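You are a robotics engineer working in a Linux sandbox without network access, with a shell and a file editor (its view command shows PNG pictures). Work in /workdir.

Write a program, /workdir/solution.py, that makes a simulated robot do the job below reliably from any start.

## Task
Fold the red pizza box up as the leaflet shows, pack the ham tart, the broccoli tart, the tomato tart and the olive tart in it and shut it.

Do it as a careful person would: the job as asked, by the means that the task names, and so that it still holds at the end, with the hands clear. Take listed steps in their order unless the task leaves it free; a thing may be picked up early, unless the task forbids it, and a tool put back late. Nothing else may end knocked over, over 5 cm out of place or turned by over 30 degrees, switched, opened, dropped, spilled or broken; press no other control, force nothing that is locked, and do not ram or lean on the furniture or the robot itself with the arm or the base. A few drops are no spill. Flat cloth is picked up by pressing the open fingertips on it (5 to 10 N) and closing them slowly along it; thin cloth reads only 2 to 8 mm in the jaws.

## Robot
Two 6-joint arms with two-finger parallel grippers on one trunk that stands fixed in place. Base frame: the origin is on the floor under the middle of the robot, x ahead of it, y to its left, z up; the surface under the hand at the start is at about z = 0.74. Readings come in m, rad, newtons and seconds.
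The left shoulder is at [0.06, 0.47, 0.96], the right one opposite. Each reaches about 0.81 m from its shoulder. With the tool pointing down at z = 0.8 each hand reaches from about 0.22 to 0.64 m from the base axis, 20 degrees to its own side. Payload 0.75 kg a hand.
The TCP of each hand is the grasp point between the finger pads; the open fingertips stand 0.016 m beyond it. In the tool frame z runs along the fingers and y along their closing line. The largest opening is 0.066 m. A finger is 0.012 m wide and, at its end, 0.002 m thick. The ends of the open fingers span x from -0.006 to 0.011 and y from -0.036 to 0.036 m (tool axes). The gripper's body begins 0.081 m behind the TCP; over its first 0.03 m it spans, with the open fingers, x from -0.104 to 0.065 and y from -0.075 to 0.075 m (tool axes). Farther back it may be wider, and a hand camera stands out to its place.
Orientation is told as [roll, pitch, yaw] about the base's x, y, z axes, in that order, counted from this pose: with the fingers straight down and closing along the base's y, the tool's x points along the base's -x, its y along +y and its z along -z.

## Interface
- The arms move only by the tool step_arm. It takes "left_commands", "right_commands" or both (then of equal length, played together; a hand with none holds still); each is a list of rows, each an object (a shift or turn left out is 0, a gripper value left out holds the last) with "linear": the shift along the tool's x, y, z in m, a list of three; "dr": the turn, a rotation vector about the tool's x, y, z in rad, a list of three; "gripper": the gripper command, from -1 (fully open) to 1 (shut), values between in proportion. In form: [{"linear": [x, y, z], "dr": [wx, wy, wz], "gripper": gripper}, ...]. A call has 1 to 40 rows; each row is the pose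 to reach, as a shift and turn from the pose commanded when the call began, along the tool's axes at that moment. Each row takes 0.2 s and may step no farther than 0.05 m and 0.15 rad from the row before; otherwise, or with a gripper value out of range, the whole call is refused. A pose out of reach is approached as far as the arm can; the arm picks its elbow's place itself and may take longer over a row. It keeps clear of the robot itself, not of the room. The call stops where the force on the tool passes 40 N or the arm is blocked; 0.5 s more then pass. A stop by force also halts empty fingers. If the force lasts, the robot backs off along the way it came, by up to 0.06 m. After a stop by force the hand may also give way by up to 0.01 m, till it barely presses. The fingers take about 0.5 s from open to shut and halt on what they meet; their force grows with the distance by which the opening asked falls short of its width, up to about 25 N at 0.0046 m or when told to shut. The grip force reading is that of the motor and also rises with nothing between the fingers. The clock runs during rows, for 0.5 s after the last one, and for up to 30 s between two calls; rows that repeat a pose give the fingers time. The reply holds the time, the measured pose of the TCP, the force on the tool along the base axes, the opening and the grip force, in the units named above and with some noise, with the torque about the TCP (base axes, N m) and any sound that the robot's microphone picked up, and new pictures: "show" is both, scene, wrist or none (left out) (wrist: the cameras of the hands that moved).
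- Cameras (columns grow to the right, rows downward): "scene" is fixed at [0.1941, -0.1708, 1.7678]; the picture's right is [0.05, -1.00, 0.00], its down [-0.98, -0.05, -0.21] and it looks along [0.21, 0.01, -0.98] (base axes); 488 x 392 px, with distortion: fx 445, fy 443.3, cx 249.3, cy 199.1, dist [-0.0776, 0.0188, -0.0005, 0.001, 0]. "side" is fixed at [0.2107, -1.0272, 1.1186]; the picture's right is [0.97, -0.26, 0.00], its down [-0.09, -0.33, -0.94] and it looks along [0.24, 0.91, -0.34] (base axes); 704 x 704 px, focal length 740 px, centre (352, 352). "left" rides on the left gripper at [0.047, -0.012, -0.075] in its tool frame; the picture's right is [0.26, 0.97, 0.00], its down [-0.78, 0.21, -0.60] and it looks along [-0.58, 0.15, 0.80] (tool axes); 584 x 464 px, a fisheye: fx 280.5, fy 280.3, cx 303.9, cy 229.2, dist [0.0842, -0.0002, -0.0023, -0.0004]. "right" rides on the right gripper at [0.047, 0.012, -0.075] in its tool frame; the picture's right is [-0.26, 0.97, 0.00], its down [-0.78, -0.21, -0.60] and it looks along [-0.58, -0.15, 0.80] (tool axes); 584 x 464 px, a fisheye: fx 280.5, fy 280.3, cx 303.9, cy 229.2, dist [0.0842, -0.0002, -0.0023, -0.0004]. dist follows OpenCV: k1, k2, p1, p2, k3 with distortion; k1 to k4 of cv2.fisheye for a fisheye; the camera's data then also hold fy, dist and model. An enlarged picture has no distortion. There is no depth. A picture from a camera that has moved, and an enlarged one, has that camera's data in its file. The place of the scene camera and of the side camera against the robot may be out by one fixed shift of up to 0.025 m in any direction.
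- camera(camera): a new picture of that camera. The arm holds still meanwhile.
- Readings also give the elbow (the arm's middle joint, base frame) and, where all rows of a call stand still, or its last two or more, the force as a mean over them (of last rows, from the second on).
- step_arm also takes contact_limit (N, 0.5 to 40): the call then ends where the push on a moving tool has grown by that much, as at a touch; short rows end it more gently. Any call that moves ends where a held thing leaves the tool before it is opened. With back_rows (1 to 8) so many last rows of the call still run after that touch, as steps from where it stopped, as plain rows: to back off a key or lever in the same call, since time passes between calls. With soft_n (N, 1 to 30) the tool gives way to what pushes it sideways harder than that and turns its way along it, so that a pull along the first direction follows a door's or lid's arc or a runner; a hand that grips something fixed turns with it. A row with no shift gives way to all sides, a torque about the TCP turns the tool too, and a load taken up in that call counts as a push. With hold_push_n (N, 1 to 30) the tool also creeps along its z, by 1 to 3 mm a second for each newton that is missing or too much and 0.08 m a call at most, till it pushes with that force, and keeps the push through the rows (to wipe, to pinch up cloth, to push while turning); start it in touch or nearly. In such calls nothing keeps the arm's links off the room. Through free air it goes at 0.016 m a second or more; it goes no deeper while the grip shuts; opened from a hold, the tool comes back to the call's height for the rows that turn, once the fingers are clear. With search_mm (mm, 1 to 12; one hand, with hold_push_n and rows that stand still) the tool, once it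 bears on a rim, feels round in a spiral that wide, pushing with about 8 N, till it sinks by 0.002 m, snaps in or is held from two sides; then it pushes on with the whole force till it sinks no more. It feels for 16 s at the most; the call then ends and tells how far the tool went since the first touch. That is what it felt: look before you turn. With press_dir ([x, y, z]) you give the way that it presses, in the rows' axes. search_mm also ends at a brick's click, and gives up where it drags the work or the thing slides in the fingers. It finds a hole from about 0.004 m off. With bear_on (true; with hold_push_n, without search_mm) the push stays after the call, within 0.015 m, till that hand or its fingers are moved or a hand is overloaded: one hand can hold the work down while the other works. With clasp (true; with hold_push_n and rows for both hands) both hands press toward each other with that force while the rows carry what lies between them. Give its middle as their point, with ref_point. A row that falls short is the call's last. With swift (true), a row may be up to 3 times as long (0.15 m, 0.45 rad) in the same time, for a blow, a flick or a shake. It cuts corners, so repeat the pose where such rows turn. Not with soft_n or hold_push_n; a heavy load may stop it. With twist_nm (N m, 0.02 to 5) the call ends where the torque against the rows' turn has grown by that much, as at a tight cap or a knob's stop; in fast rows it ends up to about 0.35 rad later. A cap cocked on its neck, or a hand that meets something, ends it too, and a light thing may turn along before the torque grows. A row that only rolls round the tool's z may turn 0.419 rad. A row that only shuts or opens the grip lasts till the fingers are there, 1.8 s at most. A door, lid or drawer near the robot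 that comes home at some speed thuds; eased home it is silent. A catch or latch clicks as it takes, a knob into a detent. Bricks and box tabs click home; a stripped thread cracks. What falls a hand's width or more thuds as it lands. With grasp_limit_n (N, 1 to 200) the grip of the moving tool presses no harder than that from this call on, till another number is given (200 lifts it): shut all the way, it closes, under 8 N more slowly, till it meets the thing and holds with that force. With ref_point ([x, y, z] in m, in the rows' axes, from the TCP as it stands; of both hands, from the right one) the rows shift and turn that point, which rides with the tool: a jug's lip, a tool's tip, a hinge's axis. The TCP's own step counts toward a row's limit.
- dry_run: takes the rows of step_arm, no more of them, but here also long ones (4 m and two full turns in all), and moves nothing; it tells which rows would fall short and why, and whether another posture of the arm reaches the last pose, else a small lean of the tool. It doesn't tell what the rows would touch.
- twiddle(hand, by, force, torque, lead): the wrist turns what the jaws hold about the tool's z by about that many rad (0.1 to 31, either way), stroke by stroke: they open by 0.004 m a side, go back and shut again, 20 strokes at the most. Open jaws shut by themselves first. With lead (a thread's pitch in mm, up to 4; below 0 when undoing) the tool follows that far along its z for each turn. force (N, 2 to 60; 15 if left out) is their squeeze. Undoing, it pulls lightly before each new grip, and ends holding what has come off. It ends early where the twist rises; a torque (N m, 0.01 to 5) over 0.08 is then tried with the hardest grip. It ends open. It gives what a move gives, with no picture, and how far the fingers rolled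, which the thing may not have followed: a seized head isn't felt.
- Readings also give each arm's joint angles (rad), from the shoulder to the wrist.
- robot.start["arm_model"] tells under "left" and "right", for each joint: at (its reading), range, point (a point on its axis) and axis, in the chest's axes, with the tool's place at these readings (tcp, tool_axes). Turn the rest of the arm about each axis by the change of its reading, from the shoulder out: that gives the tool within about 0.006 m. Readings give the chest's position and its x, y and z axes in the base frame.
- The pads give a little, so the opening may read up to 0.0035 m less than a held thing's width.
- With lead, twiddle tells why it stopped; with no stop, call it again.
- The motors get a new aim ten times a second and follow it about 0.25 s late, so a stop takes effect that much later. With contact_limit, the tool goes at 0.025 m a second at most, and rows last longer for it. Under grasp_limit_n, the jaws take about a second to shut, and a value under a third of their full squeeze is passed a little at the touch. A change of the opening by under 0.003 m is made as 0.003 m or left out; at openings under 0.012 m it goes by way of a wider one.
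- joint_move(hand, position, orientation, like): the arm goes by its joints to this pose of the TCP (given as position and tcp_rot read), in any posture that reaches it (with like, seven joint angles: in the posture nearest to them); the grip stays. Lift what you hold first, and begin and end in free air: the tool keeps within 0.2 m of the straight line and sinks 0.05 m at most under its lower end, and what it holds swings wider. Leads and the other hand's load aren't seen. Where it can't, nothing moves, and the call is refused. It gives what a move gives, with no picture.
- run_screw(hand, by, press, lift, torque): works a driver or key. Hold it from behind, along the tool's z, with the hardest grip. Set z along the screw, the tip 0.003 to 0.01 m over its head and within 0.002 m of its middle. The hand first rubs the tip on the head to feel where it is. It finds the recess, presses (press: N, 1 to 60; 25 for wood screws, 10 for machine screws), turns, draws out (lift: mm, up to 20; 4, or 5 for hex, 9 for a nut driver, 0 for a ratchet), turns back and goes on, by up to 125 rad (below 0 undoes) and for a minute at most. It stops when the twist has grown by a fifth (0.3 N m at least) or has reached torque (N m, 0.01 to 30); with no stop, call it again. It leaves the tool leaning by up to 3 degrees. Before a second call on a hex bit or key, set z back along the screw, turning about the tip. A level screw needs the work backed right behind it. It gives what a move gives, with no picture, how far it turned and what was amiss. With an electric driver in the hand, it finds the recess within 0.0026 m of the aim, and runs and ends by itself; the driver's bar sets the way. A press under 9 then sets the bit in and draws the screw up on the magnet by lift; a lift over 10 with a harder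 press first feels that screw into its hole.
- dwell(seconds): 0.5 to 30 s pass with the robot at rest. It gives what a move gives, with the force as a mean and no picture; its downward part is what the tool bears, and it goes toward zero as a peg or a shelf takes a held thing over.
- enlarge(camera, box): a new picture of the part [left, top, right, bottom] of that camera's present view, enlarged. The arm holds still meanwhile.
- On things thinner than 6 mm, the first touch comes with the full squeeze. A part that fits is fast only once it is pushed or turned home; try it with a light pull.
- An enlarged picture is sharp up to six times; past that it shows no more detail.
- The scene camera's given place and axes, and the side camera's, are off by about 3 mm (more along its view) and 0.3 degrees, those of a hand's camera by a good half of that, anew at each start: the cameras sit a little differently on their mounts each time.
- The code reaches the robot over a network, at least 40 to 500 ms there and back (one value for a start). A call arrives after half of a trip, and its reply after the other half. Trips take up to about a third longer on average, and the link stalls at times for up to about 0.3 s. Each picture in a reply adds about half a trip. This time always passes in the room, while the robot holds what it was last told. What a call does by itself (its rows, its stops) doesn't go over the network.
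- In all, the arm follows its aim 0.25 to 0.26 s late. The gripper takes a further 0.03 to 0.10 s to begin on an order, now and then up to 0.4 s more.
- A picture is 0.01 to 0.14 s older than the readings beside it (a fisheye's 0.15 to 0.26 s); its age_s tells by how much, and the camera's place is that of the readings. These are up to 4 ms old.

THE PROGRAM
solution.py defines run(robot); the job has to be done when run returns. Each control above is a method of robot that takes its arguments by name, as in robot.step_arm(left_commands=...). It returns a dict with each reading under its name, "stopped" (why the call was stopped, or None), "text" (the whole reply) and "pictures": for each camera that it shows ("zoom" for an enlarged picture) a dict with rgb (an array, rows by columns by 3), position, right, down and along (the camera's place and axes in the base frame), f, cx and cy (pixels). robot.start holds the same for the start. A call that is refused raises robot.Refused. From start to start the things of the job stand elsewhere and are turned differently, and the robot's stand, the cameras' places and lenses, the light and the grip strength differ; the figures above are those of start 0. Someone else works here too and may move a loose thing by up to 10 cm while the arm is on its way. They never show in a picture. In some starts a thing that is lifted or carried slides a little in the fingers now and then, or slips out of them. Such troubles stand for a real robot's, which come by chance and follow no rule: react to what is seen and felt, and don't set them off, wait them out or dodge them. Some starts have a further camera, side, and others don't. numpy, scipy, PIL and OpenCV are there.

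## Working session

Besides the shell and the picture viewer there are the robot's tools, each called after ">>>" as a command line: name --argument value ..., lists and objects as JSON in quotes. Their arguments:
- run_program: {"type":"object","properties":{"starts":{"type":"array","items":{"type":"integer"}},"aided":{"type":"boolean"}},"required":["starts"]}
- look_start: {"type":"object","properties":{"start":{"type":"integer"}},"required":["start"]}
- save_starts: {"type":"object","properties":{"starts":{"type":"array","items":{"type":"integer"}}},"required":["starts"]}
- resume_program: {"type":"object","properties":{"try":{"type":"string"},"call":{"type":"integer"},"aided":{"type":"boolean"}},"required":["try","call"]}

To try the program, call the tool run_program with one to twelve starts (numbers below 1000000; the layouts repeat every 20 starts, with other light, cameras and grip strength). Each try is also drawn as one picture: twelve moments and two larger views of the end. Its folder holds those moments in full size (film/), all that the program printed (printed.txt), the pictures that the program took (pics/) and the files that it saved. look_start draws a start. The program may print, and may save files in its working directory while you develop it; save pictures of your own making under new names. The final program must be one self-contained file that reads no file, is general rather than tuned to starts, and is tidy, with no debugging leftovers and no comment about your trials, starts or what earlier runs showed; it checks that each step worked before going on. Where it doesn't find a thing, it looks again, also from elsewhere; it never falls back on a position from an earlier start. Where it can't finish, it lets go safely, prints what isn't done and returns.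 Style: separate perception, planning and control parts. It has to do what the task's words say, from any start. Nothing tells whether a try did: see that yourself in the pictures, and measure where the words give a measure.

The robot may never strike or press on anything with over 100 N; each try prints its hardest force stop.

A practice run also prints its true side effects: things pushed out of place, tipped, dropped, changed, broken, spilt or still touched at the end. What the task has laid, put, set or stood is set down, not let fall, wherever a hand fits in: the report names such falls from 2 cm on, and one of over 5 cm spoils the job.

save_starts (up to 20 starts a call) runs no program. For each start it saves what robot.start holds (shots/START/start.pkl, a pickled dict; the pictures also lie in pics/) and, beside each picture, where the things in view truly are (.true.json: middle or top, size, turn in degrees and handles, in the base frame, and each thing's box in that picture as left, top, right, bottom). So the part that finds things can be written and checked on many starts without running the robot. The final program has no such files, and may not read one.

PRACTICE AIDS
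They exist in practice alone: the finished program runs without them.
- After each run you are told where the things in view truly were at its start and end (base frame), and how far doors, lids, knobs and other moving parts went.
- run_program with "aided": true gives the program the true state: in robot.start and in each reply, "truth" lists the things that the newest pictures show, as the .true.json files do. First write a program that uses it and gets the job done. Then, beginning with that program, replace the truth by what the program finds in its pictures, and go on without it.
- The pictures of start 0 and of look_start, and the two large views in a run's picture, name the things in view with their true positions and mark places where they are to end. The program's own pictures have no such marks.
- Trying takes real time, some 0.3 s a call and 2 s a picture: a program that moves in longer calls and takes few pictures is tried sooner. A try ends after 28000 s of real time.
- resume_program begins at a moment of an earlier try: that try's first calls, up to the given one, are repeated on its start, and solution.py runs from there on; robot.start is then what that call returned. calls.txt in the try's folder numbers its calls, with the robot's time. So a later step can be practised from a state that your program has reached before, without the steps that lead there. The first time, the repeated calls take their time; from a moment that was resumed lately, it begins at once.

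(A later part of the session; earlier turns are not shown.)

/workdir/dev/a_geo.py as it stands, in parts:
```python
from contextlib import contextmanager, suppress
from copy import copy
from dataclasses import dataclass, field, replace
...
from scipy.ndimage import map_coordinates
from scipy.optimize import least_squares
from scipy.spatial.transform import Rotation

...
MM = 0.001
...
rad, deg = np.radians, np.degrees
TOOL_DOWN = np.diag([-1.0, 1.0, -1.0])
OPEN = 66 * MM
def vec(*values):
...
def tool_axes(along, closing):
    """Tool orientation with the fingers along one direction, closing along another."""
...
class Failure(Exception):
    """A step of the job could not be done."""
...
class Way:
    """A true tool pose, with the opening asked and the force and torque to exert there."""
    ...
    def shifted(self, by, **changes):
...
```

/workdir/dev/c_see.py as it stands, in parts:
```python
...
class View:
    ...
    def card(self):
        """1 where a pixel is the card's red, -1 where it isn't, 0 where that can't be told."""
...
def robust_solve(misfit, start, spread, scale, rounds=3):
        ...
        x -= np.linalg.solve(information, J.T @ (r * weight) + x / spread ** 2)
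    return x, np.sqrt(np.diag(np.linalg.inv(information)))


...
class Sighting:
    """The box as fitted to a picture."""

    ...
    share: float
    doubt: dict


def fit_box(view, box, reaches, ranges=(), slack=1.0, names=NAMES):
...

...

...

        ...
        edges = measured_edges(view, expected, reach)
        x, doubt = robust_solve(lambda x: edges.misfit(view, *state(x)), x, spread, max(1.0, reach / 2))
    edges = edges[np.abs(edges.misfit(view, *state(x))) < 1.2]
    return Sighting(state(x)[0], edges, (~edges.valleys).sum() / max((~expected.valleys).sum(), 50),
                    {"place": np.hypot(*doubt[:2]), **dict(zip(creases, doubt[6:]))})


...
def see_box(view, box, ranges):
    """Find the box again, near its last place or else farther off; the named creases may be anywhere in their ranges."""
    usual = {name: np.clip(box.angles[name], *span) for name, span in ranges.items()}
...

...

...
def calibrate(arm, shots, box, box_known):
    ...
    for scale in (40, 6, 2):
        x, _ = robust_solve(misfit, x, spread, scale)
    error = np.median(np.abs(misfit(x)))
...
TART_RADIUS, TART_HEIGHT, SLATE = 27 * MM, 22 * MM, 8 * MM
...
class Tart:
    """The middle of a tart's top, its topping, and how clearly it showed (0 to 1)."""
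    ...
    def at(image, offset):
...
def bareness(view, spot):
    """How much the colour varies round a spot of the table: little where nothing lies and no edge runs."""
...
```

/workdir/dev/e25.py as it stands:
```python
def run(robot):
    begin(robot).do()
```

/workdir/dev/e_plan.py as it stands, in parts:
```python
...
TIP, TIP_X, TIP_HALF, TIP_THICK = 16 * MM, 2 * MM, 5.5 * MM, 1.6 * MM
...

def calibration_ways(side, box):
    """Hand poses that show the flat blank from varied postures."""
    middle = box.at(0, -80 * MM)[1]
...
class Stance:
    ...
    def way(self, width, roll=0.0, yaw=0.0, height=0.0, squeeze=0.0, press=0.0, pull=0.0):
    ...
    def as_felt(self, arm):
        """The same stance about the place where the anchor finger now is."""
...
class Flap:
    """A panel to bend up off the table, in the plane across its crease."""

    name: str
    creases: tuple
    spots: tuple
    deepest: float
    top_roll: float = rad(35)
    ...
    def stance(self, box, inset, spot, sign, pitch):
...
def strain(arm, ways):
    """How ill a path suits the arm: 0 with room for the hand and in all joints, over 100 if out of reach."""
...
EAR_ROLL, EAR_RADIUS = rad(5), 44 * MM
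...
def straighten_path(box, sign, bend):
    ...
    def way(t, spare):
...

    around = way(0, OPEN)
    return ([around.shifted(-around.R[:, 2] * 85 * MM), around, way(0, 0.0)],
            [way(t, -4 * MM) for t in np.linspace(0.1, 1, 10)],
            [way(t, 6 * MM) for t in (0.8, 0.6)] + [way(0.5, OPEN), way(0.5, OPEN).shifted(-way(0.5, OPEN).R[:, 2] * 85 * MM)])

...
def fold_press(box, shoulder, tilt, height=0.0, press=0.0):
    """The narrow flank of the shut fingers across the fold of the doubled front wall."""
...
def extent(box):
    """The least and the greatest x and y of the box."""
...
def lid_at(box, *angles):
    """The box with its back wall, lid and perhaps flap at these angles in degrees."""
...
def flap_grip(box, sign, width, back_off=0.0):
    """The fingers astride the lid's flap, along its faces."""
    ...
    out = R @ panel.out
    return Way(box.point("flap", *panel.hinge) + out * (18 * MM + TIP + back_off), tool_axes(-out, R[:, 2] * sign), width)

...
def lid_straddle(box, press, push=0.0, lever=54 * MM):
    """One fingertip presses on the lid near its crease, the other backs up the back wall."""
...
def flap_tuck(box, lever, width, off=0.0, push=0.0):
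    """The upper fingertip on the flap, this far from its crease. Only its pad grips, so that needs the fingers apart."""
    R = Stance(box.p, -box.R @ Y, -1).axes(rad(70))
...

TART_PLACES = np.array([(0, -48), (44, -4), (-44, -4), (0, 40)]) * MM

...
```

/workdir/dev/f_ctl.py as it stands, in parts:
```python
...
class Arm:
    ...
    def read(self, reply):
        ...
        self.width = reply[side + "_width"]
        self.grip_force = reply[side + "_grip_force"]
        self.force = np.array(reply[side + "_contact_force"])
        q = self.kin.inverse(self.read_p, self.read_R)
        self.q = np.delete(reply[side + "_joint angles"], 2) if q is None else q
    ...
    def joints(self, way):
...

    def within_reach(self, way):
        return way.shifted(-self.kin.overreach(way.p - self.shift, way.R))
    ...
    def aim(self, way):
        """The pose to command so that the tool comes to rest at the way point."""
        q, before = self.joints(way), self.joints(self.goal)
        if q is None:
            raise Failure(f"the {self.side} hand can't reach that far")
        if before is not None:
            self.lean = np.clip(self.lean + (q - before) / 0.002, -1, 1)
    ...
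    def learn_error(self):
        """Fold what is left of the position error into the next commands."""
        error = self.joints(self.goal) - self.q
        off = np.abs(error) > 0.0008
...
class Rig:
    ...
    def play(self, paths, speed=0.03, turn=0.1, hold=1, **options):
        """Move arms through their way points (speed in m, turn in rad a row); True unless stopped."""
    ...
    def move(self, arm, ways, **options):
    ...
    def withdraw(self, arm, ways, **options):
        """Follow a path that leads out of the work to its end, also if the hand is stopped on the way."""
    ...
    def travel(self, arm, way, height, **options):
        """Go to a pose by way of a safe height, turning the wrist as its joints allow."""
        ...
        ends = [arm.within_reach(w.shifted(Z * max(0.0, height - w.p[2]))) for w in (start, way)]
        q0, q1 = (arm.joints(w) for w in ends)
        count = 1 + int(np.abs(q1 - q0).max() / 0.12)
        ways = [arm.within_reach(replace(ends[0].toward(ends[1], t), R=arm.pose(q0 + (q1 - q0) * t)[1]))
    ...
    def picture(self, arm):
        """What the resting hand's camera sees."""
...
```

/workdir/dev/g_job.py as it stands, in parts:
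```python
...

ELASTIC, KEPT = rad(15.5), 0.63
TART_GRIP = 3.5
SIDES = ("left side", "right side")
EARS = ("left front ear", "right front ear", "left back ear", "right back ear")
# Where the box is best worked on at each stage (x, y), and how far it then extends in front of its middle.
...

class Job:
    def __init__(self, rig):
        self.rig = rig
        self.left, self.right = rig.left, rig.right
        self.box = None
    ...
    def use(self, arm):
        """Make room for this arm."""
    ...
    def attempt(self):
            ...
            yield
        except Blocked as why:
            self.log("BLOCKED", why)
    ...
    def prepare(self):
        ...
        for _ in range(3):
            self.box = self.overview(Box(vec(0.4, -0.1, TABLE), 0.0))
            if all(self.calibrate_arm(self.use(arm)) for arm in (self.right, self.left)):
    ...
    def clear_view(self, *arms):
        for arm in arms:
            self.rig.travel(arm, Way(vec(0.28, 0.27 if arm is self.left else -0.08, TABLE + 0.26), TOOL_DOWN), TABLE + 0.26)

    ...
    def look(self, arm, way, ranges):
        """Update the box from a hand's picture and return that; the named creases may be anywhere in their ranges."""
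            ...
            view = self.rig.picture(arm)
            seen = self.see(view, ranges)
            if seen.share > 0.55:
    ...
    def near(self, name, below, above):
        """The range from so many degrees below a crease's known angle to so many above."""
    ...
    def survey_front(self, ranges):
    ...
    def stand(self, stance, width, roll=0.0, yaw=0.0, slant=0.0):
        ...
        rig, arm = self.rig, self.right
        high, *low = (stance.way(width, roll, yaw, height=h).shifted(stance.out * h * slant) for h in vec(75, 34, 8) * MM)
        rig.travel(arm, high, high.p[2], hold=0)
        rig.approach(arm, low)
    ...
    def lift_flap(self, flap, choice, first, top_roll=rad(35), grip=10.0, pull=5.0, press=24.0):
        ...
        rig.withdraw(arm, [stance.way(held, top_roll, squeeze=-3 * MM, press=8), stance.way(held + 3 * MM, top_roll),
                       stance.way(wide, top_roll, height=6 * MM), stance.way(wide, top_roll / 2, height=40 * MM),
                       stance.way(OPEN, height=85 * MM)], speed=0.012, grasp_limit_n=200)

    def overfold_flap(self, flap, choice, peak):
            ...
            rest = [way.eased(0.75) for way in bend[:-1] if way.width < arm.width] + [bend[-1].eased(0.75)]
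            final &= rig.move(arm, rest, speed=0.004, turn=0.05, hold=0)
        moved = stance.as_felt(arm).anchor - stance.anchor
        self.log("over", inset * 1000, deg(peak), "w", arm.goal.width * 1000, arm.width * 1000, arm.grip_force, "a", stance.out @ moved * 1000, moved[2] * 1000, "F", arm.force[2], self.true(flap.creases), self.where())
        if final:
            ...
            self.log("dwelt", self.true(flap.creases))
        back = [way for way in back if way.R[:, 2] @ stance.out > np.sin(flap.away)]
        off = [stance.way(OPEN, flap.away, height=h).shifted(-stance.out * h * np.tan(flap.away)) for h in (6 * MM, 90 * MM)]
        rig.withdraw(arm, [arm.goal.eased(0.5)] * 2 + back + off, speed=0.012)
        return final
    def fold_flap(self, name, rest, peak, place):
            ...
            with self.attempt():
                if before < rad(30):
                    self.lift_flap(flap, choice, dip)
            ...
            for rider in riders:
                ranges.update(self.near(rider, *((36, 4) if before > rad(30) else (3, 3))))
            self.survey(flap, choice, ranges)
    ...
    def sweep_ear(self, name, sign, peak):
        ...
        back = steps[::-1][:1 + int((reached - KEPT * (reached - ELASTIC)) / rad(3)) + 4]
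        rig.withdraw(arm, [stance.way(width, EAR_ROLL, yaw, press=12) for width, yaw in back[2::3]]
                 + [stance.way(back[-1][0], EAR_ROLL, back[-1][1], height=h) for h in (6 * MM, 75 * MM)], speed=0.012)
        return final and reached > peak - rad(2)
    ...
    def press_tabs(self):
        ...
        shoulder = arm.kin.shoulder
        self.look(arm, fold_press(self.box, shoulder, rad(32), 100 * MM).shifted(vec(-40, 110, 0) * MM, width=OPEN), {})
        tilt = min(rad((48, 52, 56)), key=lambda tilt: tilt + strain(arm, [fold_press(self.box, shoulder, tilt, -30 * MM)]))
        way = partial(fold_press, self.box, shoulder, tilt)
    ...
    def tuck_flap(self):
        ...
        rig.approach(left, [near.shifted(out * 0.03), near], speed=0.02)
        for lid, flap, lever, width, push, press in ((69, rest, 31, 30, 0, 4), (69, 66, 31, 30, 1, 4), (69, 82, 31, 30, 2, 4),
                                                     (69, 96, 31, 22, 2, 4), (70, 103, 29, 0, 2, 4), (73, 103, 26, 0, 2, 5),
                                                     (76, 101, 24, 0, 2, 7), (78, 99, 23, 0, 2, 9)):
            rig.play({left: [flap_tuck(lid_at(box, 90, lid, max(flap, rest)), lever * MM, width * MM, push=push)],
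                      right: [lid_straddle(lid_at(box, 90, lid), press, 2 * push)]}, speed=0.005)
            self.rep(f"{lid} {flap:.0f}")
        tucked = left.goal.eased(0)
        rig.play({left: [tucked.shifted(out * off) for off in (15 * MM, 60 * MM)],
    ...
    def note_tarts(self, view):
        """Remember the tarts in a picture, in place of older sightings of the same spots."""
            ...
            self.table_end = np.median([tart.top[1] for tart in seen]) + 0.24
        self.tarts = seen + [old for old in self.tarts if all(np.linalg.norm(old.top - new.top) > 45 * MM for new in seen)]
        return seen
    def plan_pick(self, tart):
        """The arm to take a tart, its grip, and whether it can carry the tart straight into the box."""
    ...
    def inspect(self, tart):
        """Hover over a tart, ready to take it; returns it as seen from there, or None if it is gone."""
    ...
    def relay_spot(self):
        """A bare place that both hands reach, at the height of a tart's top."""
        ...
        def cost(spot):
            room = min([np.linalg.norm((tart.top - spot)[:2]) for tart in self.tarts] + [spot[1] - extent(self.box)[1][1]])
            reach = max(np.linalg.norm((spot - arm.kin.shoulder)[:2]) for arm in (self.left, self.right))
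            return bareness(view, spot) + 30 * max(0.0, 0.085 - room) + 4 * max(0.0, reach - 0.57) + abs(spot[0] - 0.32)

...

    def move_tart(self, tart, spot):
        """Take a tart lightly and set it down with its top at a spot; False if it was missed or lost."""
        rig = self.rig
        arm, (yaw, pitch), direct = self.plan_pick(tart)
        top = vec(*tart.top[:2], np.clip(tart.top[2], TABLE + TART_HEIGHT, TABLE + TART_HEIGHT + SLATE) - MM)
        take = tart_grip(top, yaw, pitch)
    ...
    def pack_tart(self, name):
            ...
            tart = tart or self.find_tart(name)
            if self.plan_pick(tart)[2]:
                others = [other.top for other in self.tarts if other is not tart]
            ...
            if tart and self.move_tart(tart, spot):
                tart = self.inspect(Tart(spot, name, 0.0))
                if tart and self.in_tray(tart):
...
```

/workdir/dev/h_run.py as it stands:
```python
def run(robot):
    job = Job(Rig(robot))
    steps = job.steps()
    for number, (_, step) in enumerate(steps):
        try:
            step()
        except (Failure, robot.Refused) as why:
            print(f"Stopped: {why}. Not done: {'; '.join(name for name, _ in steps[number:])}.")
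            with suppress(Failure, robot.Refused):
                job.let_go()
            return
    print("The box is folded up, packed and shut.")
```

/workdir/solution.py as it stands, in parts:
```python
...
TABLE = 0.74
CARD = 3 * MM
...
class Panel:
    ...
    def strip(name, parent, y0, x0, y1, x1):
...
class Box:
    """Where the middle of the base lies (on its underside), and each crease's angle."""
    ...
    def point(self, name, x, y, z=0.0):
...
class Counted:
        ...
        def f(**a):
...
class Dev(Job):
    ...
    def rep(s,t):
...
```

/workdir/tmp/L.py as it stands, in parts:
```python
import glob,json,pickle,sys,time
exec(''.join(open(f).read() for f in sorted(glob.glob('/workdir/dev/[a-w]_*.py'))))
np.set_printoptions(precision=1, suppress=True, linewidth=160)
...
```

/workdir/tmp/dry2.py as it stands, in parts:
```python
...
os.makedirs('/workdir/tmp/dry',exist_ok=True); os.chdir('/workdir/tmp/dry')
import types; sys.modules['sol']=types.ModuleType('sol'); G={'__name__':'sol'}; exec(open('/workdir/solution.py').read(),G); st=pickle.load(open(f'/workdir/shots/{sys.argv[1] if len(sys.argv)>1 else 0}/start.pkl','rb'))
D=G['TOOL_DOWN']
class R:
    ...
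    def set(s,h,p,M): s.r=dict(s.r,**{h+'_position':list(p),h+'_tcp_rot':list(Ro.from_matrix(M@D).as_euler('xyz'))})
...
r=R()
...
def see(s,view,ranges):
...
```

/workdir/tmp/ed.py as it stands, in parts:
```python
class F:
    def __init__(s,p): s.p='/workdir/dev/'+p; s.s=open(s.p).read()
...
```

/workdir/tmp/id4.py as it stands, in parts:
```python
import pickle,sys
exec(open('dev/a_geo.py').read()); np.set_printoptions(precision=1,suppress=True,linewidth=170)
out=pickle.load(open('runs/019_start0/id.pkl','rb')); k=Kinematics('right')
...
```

```bash
cd /workdir && python3 - <<'E'
exec(open('tmp/ed.py').read())
with F('a_geo.py') as f:
    f.r('from contextlib import contextmanager, suppress\n','''"""Fold a pizza box from its flat blank, pack four tarts in it and shut it.

The box is tracked by fitting a hinged model of the blank to the wrist cameras'
pictures; the flat blank also serves to calibrate both arms. Card springs back,
so each crease is bent well past its angle, let go and measured, until it stays.
"""

from contextlib import contextmanager, suppress
''')
    f.r('from scipy.optimize import least_squares\n','')
with F('c_see.py') as f:
    f.r('    return x, np.sqrt(np.diag(np.linalg.inv(information)))','    return x')
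    f.r('''    """The box as fitted to a picture."""''','''    """The box as fitted to a picture, the edges that agree, and their share of those expected."""''')
    f.r('    doubt: dict\n','')
    f.r('x, doubt = robust_solve','x = robust_solve')
    f.r('''max((~expected.valleys).sum(), 50),
                    {"place": np.hypot(*doubt[:2]), **dict(zip(creases, doubt[6:]))})''','max((~expected.valleys).sum(), 50))')
    f.s=f.s.replace('x, _ = robust_solve','x = robust_solve')
    f.r('"""Find the box again, near its last place or else farther off; the named creases may be anywhere in their ranges."""','"""Find the box near its last place or else farther off; the named creases may be anywhere in their ranges."""')
with F('e_plan.py') as f:
    f.r('''    around = way(0, OPEN)
''','''    around, released = way(0, OPEN), way(0.5, OPEN)
''')
    f.r('[way(0.5, OPEN), way(0.5, OPEN).shifted(-way(0.5, OPEN).R[:, 2] * 85 * MM)])','[released, released.shifted(-released.R[:, 2] * 85 * MM)])')
    f.r('''    return Way(box.point("flap", *panel.hinge) + out * (18 * MM + TIP + back_off), tool_axes(-out, R[:, 2] * sign), width)''',
'''    spot = box.point("flap", *panel.hinge) + out * (18 * MM + TIP + back_off)
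    return Way(spot, tool_axes(-out, R[:, 2] * sign), width)''')
    f.r('''"""The upper fingertip on the flap, this far from its crease. Only its pad grips, so that needs the fingers apart."""''','''"""The upper fingertip on the flap, this far from its crease; with the fingers apart, its pad grips the card."""''')
    f.r('[(0, -48), (44, -4), (-44, -4), (0, 40)]','[(0, -53), (44, -10), (-44, -10), (0, 33)]')
    f.r('''    """A panel to bend up off the table, in the plane across its crease."""
''','''    """A panel to bend up off the table, in the plane across its crease.

    The anchor finger stands at one of the spots along the crease, at most deepest inside it.
    The hand rolls along once the panel has passed lead, up to top_roll, and leaves at the roll away.
    """
''')
    f.r('''def calibration_ways(side, box):
    """Hand poses that show the flat blank from varied postures."""''','''def calibration_ways(side, box):
    """Hand poses (x, y, height, yaw and two leans) that show the flat blank from varied postures."""''')
with F('f_ctl.py') as f:
    f.r('''        self.grip_force = reply[side + "_grip_force"]
        self.force = np.array(reply[side + "_contact_force"])
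''','''        self.grip_force = reply[side + "_grip_force"]  # dev
        self.force = np.array(reply[side + "_contact_force"])  # dev
''')
    f.r('''        q0, q1 = (arm.joints(w) for w in ends)
''','''        q0, q1 = (arm.posture(w) for w in ends)
''')
    f.r('''    def within_reach(self, way):''','''    def posture(self, way):
        """The joint readings for a pose that has to be reached."""
        q = self.joints(way)
        if q is None:
            raise Failure(f"the {self.side} hand can't reach that far")
        return q

    def within_reach(self, way):''')
    f.r('''        q, before = self.joints(way), self.joints(self.goal)
        if q is None:
            raise Failure(f"the {self.side} hand can't reach that far")
''','''        q, before = self.posture(way), self.joints(self.goal)
''')
    f.r('error = self.joints(self.goal) - self.q','error = self.posture(self.goal) - self.q')
with F('g_job.py') as f:
    f.r('''ELASTIC, KEPT = rad(15.5), 0.63
''','''# A crease that is bent beyond its elastic range keeps this share of the excess.
ELASTIC, KEPT = rad(15.5), 0.63
''')
    f.r('''TART_GRIP = 3.5
''','''TART_GRIP = 3.5
TABLE_MIDDLE = vec(0.4, -0.1, TABLE)
''')
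    f.r('Box(vec(0.4, -0.1, TABLE), 0.0)','Box(TABLE_MIDDLE, 0.0)')
    f.r('''class Job:
''','''class Job:
    """The steps, each tried until a picture shows it done. The box is kept within limit, its blank's first extent."""

''')
    f.r('if before < rad(30):','if before < RAISED:')
    f.r('if before > rad(30) else','if before > RAISED else')
    f.r('''TART_GRIP = 3.5
''','''RAISED = rad(32)
TART_GRIP = 3.5
''')
    f.r('''            final &= rig.move(arm, rest, speed=0.004, turn=0.05, hold=0)
        moved = stance.as_felt(arm).anchor - stance.anchor
''','''            jammed = len(rest) > 0.7 * len(bend)
            final &= not jammed and rig.move(arm, rest, speed=0.004, turn=0.05, hold=0)
        moved = stance.as_felt(arm).anchor - stance.anchor  # dev
''')
    f.r('''        back = [way for way in back if way.R[:, 2] @ stance.out > np.sin(flap.away)]
''','''        rolled = arm.goal.R[:, 2] @ stance.out
        back = [way for way in back if np.sin(flap.away) < way.R[:, 2] @ stance.out < rolled + 0.1]
''')
    f.r('''        off = [stance.way(OPEN, flap.away, height=h).shifted(-stance.out * h * np.tan(flap.away)) for h in (6 * MM, 90 * MM)]''',
'''        off = [stance.way(OPEN, flap.away, height=h).shifted(-stance.out * h * np.tan(flap.away))
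               for h in (6 * MM, 90 * MM)]''')
    f.r('''        high, *low = (stance.way(width, roll, yaw, height=h).shifted(stance.out * h * slant) for h in vec(75, 34, 8) * MM)''',
'''        high, *low = (stance.way(width, roll, yaw, height=h).shifted(stance.out * h * slant)
                      for h in vec(75, 34, 8) * MM)''')
    f.r('''                       stance.way(wide, top_roll, height=6 * MM), stance.way(wide, top_roll / 2, height=40 * MM),
                       stance.way(OPEN''','''                           stance.way(wide, top_roll, height=6 * MM), stance.way(wide, top_roll / 2, height=40 * MM),
                           stance.way(OPEN''')
    f.r('''        rig.withdraw(arm, [stance.way(width, EAR_ROLL, yaw, press=12) for width, yaw in back[2::3]]
                 + [stance.way(back[-1][0], EAR_ROLL, back[-1][1], height=h) for h in (6 * MM, 75 * MM)], speed=0.012)''',
'''        ways = [stance.way(width, EAR_ROLL, yaw, press=12) for width, yaw in back[2::3]]
        off = [stance.way(back[-1][0], EAR_ROLL, back[-1][1], height=h) for h in (6 * MM, 75 * MM)]
        rig.withdraw(arm, ways + off, speed=0.012)''')
    f.r('''            self.rig.travel(arm, Way(vec(0.28, 0.27 if arm is self.left else -0.08, TABLE + 0.26), TOOL_DOWN), TABLE + 0.26)''',
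'''            way = Way(vec(0.28, 0.27 if arm is self.left else -0.08, TABLE + 0.26), TOOL_DOWN)
            self.rig.travel(arm, way, way.p[2])''')
    f.r('''        self.look(arm, fold_press(self.box, shoulder, rad(32), 100 * MM).shifted(vec(-40, 110, 0) * MM, width=OPEN), {})
        tilt = min(rad((48, 52, 56)), key=lambda tilt: tilt + strain(arm, [fold_press(self.box, shoulder, tilt, -30 * MM)]))''',
'''        self.look(arm, fold_press(self.box, shoulder, rad(32), 100 * MM).shifted(vec(-40, 110, 0) * MM, width=OPEN), {})
        tilt = min(rad((48, 52, 56)), key=lambda a: a + strain(arm, [fold_press(self.box, shoulder, a, -30 * MM)]))''')
    f.r('''        for lid, flap, lever, width, push, press in ((69, rest, 31, 30, 0, 4), (69, 66, 31, 30, 1, 4), (69, 82, 31, 30, 2, 4),
                                                     (69, 96, 31, 22, 2, 4), (70, 103, 29, 0, 2, 4), (73, 103, 26, 0, 2, 5),
                                                     (76, 101, 24, 0, 2, 7), (78, 99, 23, 0, 2, 9)):
            rig.play({left: [flap_tuck(lid_at(box, 90, lid, max(flap, rest)), lever * MM, width * MM, push=push)],
                      right: [lid_straddle(lid_at(box, 90, lid), press, 2 * push)]}, speed=0.005)
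            self.rep(f"{lid} {flap:.0f}")
''','''        for on_flap, on_lid in tuck_stages(box, rest):
            rig.play({left: [on_flap], right: [on_lid]}, speed=0.005)
            self.rep("tuck")
''')
    f.r('''    def move_tart(self, tart, spot):''','''    def tray_spot(self, tart):
        """A free place for a tart in the box as that stands now, at the height of its top."""
        self.use(self.right)
        self.survey_front({**self.near("back wall", 6, 6), **self.near("lid", 6, 6)})
        others = [other.top for other in self.tarts if other is not tart]
        places = [self.box.at(*place, CARD + TART_HEIGHT) for place in TART_PLACES]
        return max(places, key=lambda place: min([np.linalg.norm(place - top) for top in others] + [56 * MM]))

    def move_tart(self, tart, plan, spot):''')
    f.r('''        arm, (yaw, pitch), direct = self.plan_pick(tart)
''','''        arm, (yaw, pitch), direct = plan
''')
    f.span('''            if self.plan_pick(tart)[2]:''','''                tart = self.inspect(Tart(''','''            plan = _, _, direct = self.plan_pick(tart)
            spot = self.tray_spot(tart) if direct else self.relay_spot()
            tart = self.inspect(tart)
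            if tart and self.move_tart(tart, plan, spot):
''')
    f.r('''        self.tarts = seen + [old for old in self.tarts if all(np.linalg.norm(old.top - new.top) > 45 * MM for new in seen)]''',
'''        kept = [old for old in self.tarts if all(np.linalg.norm(old.top - new.top) > 45 * MM for new in seen)]
        self.tarts = seen + kept''')
    f.r('''            room = min([np.linalg.norm((tart.top - spot)[:2]) for tart in self.tarts] + [spot[1] - extent(self.box)[1][1]])
''','''            gaps = [np.linalg.norm((tart.top - spot)[:2]) for tart in self.tarts] + [spot[1] - extent(self.box)[1][1]]
''')
    f.r('''            return bareness(view, spot) + 30 * max(0.0, 0.085 - room) + 4 * max(0.0, reach - 0.57) + abs(spot[0] - 0.32)''',
'''            awkward = 4 * max(0.0, reach - 0.57) + abs(spot[0] - 0.32)
            return bareness(view, spot) + 30 * max(0.0, 0.085 - min(gaps)) + awkward''')
with F('e_plan.py') as f:
    f.r('''TART_PLACES =''','''def tuck_stages(box, rest):
    """Poses of both hands that bend the flap from its rest angle to past square, then lower it behind the wall."""
    stages = ((69, rest, 31, 30, 0, 4), (69, 66, 31, 30, 1, 4), (69, 82, 31, 30, 2, 4), (69, 96, 31, 22, 2, 4),
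              (70, 103, 29, 0, 2, 4), (73, 103, 26, 0, 2, 5), (76, 101, 24, 0, 2, 7), (78, 99, 23, 0, 2, 9))
    return [(flap_tuck(lid_at(box, 90, lid, max(flap, rest)), lever * MM, width * MM, push=push),
             lid_straddle(lid_at(box, 90, lid), press, 2 * push)) for lid, flap, lever, width, push, press in stages]


TART_PLACES =''')
with F('h_run.py') as f:
    f.r('except (Failure, robot.Refused) as why:','except Exception as why:')
E
cat > mkfinal <<'E'
#!/usr/bin/env python3
import glob,re,ast
s=''.join(open(f).read() for f in sorted(glob.glob('/workdir/dev/[a-w]_*.py')))
s=''.join(l for l in s.splitlines(True) if not re.match(r'\s*self\.(log|rep|save|saw_tarts)\(',l) and not l.endswith('# dev\n'))
s=s.replace('self.see(view, ranges)','see_box(view, self.box, ranges)').replace('except Blocked as why:','except Blocked:')
s=re.sub(r'\n{4,}','\n\n\n',s); open('/workdir/solution.py','w').write(s)
t=ast.parse(s)
for i,l in enumerate(s.split('\n')):
    if len(l)>120: print('long',i+1,l.strip()[:60])
names=[n.name for n in ast.walk(t) if isinstance(n,(ast.FunctionDef,ast.ClassDef))]+[n.id for n in ast.walk(t) if isinstance(n,ast.Name) and isinstance(n.ctx,ast.Store)]+[a.asname or a.name for n in ast.walk(t) if isinstance(n,(ast.Import,ast.ImportFrom)) for a in n.names]
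print('unused',[n for n in set(names) if len(re.findall(rf'\b{n}\b',s))<2 and not n.startswith('__')])
for fn in ast.walk(t):
    if isinstance(fn,ast.FunctionDef):
        st={n.id for n in ast.walk(fn) if isinstance(n,ast.Name) and isinstance(n.ctx,ast.Store)}|{a.arg for a in fn.args.args}; ld={n.id for n in ast.walk(fn) if isinstance(n,ast.Name) and isinstance(n.ctx,ast.Load)}
        if st-ld-{'_','self'}: print('local',fn.name,st-ld-{'_','self'})
print(len(s.split('\n')),'lines',re.findall(r'truth|self\.true|self\.where|grip_force|open\(|pickle',s))
E
chmod +x mkfinal; ./mkfinal; ./mk e25.py && timeout 500 python3 tmp/dry2.py 5 2>&1 | tail -3; tail -1 tmp/dry/log.txt
```

```text
long 1865 rig.move(right, [flap_grip(lid_at(box, a, a / 5 - 8), sign, 
long 1970 near = [seen for seen in self.note_tarts(self.rig.picture(ar
unused []
2065 lines []
['5'] {'l:let_go': 0.04} (-268, 66) [(-268, 74), (-240, 97), (-240, 97)]
## 11 shut the lid call 492 t 849
```

```bash
cd /workdir && python3 - <<'E'
exec(open('tmp/ed.py').read())
with F('g_job.py') as f:
    f.r('< rolled + 0.1]','< rolled + 0.06]')
    f.r('''        rig.move(right, [flap_grip(lid_at(box, a, a / 5 - 8), sign, 0.0) for a in (80, 70, 60, 50)], speed=0.015, hold=0)''',
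'''        back_down = [flap_grip(lid_at(box, a, a / 5 - 8), sign, 0.0) for a in (80, 70, 60, 50)]
        rig.move(right, back_down, speed=0.015, hold=0)''')
    f.r('''        near = [seen for seen in self.note_tarts(self.rig.picture(arm)) if np.linalg.norm(seen.top - tart.top) < 25 * MM]
        return near[0] if near else None''','''        seen = self.note_tarts(self.rig.picture(arm))
        return next((other for other in seen if np.linalg.norm(other.top - tart.top) < 25 * MM), None)''')
E
./mkfinal; ./mk e25.py
```

```text
unused []
2066 lines []
```

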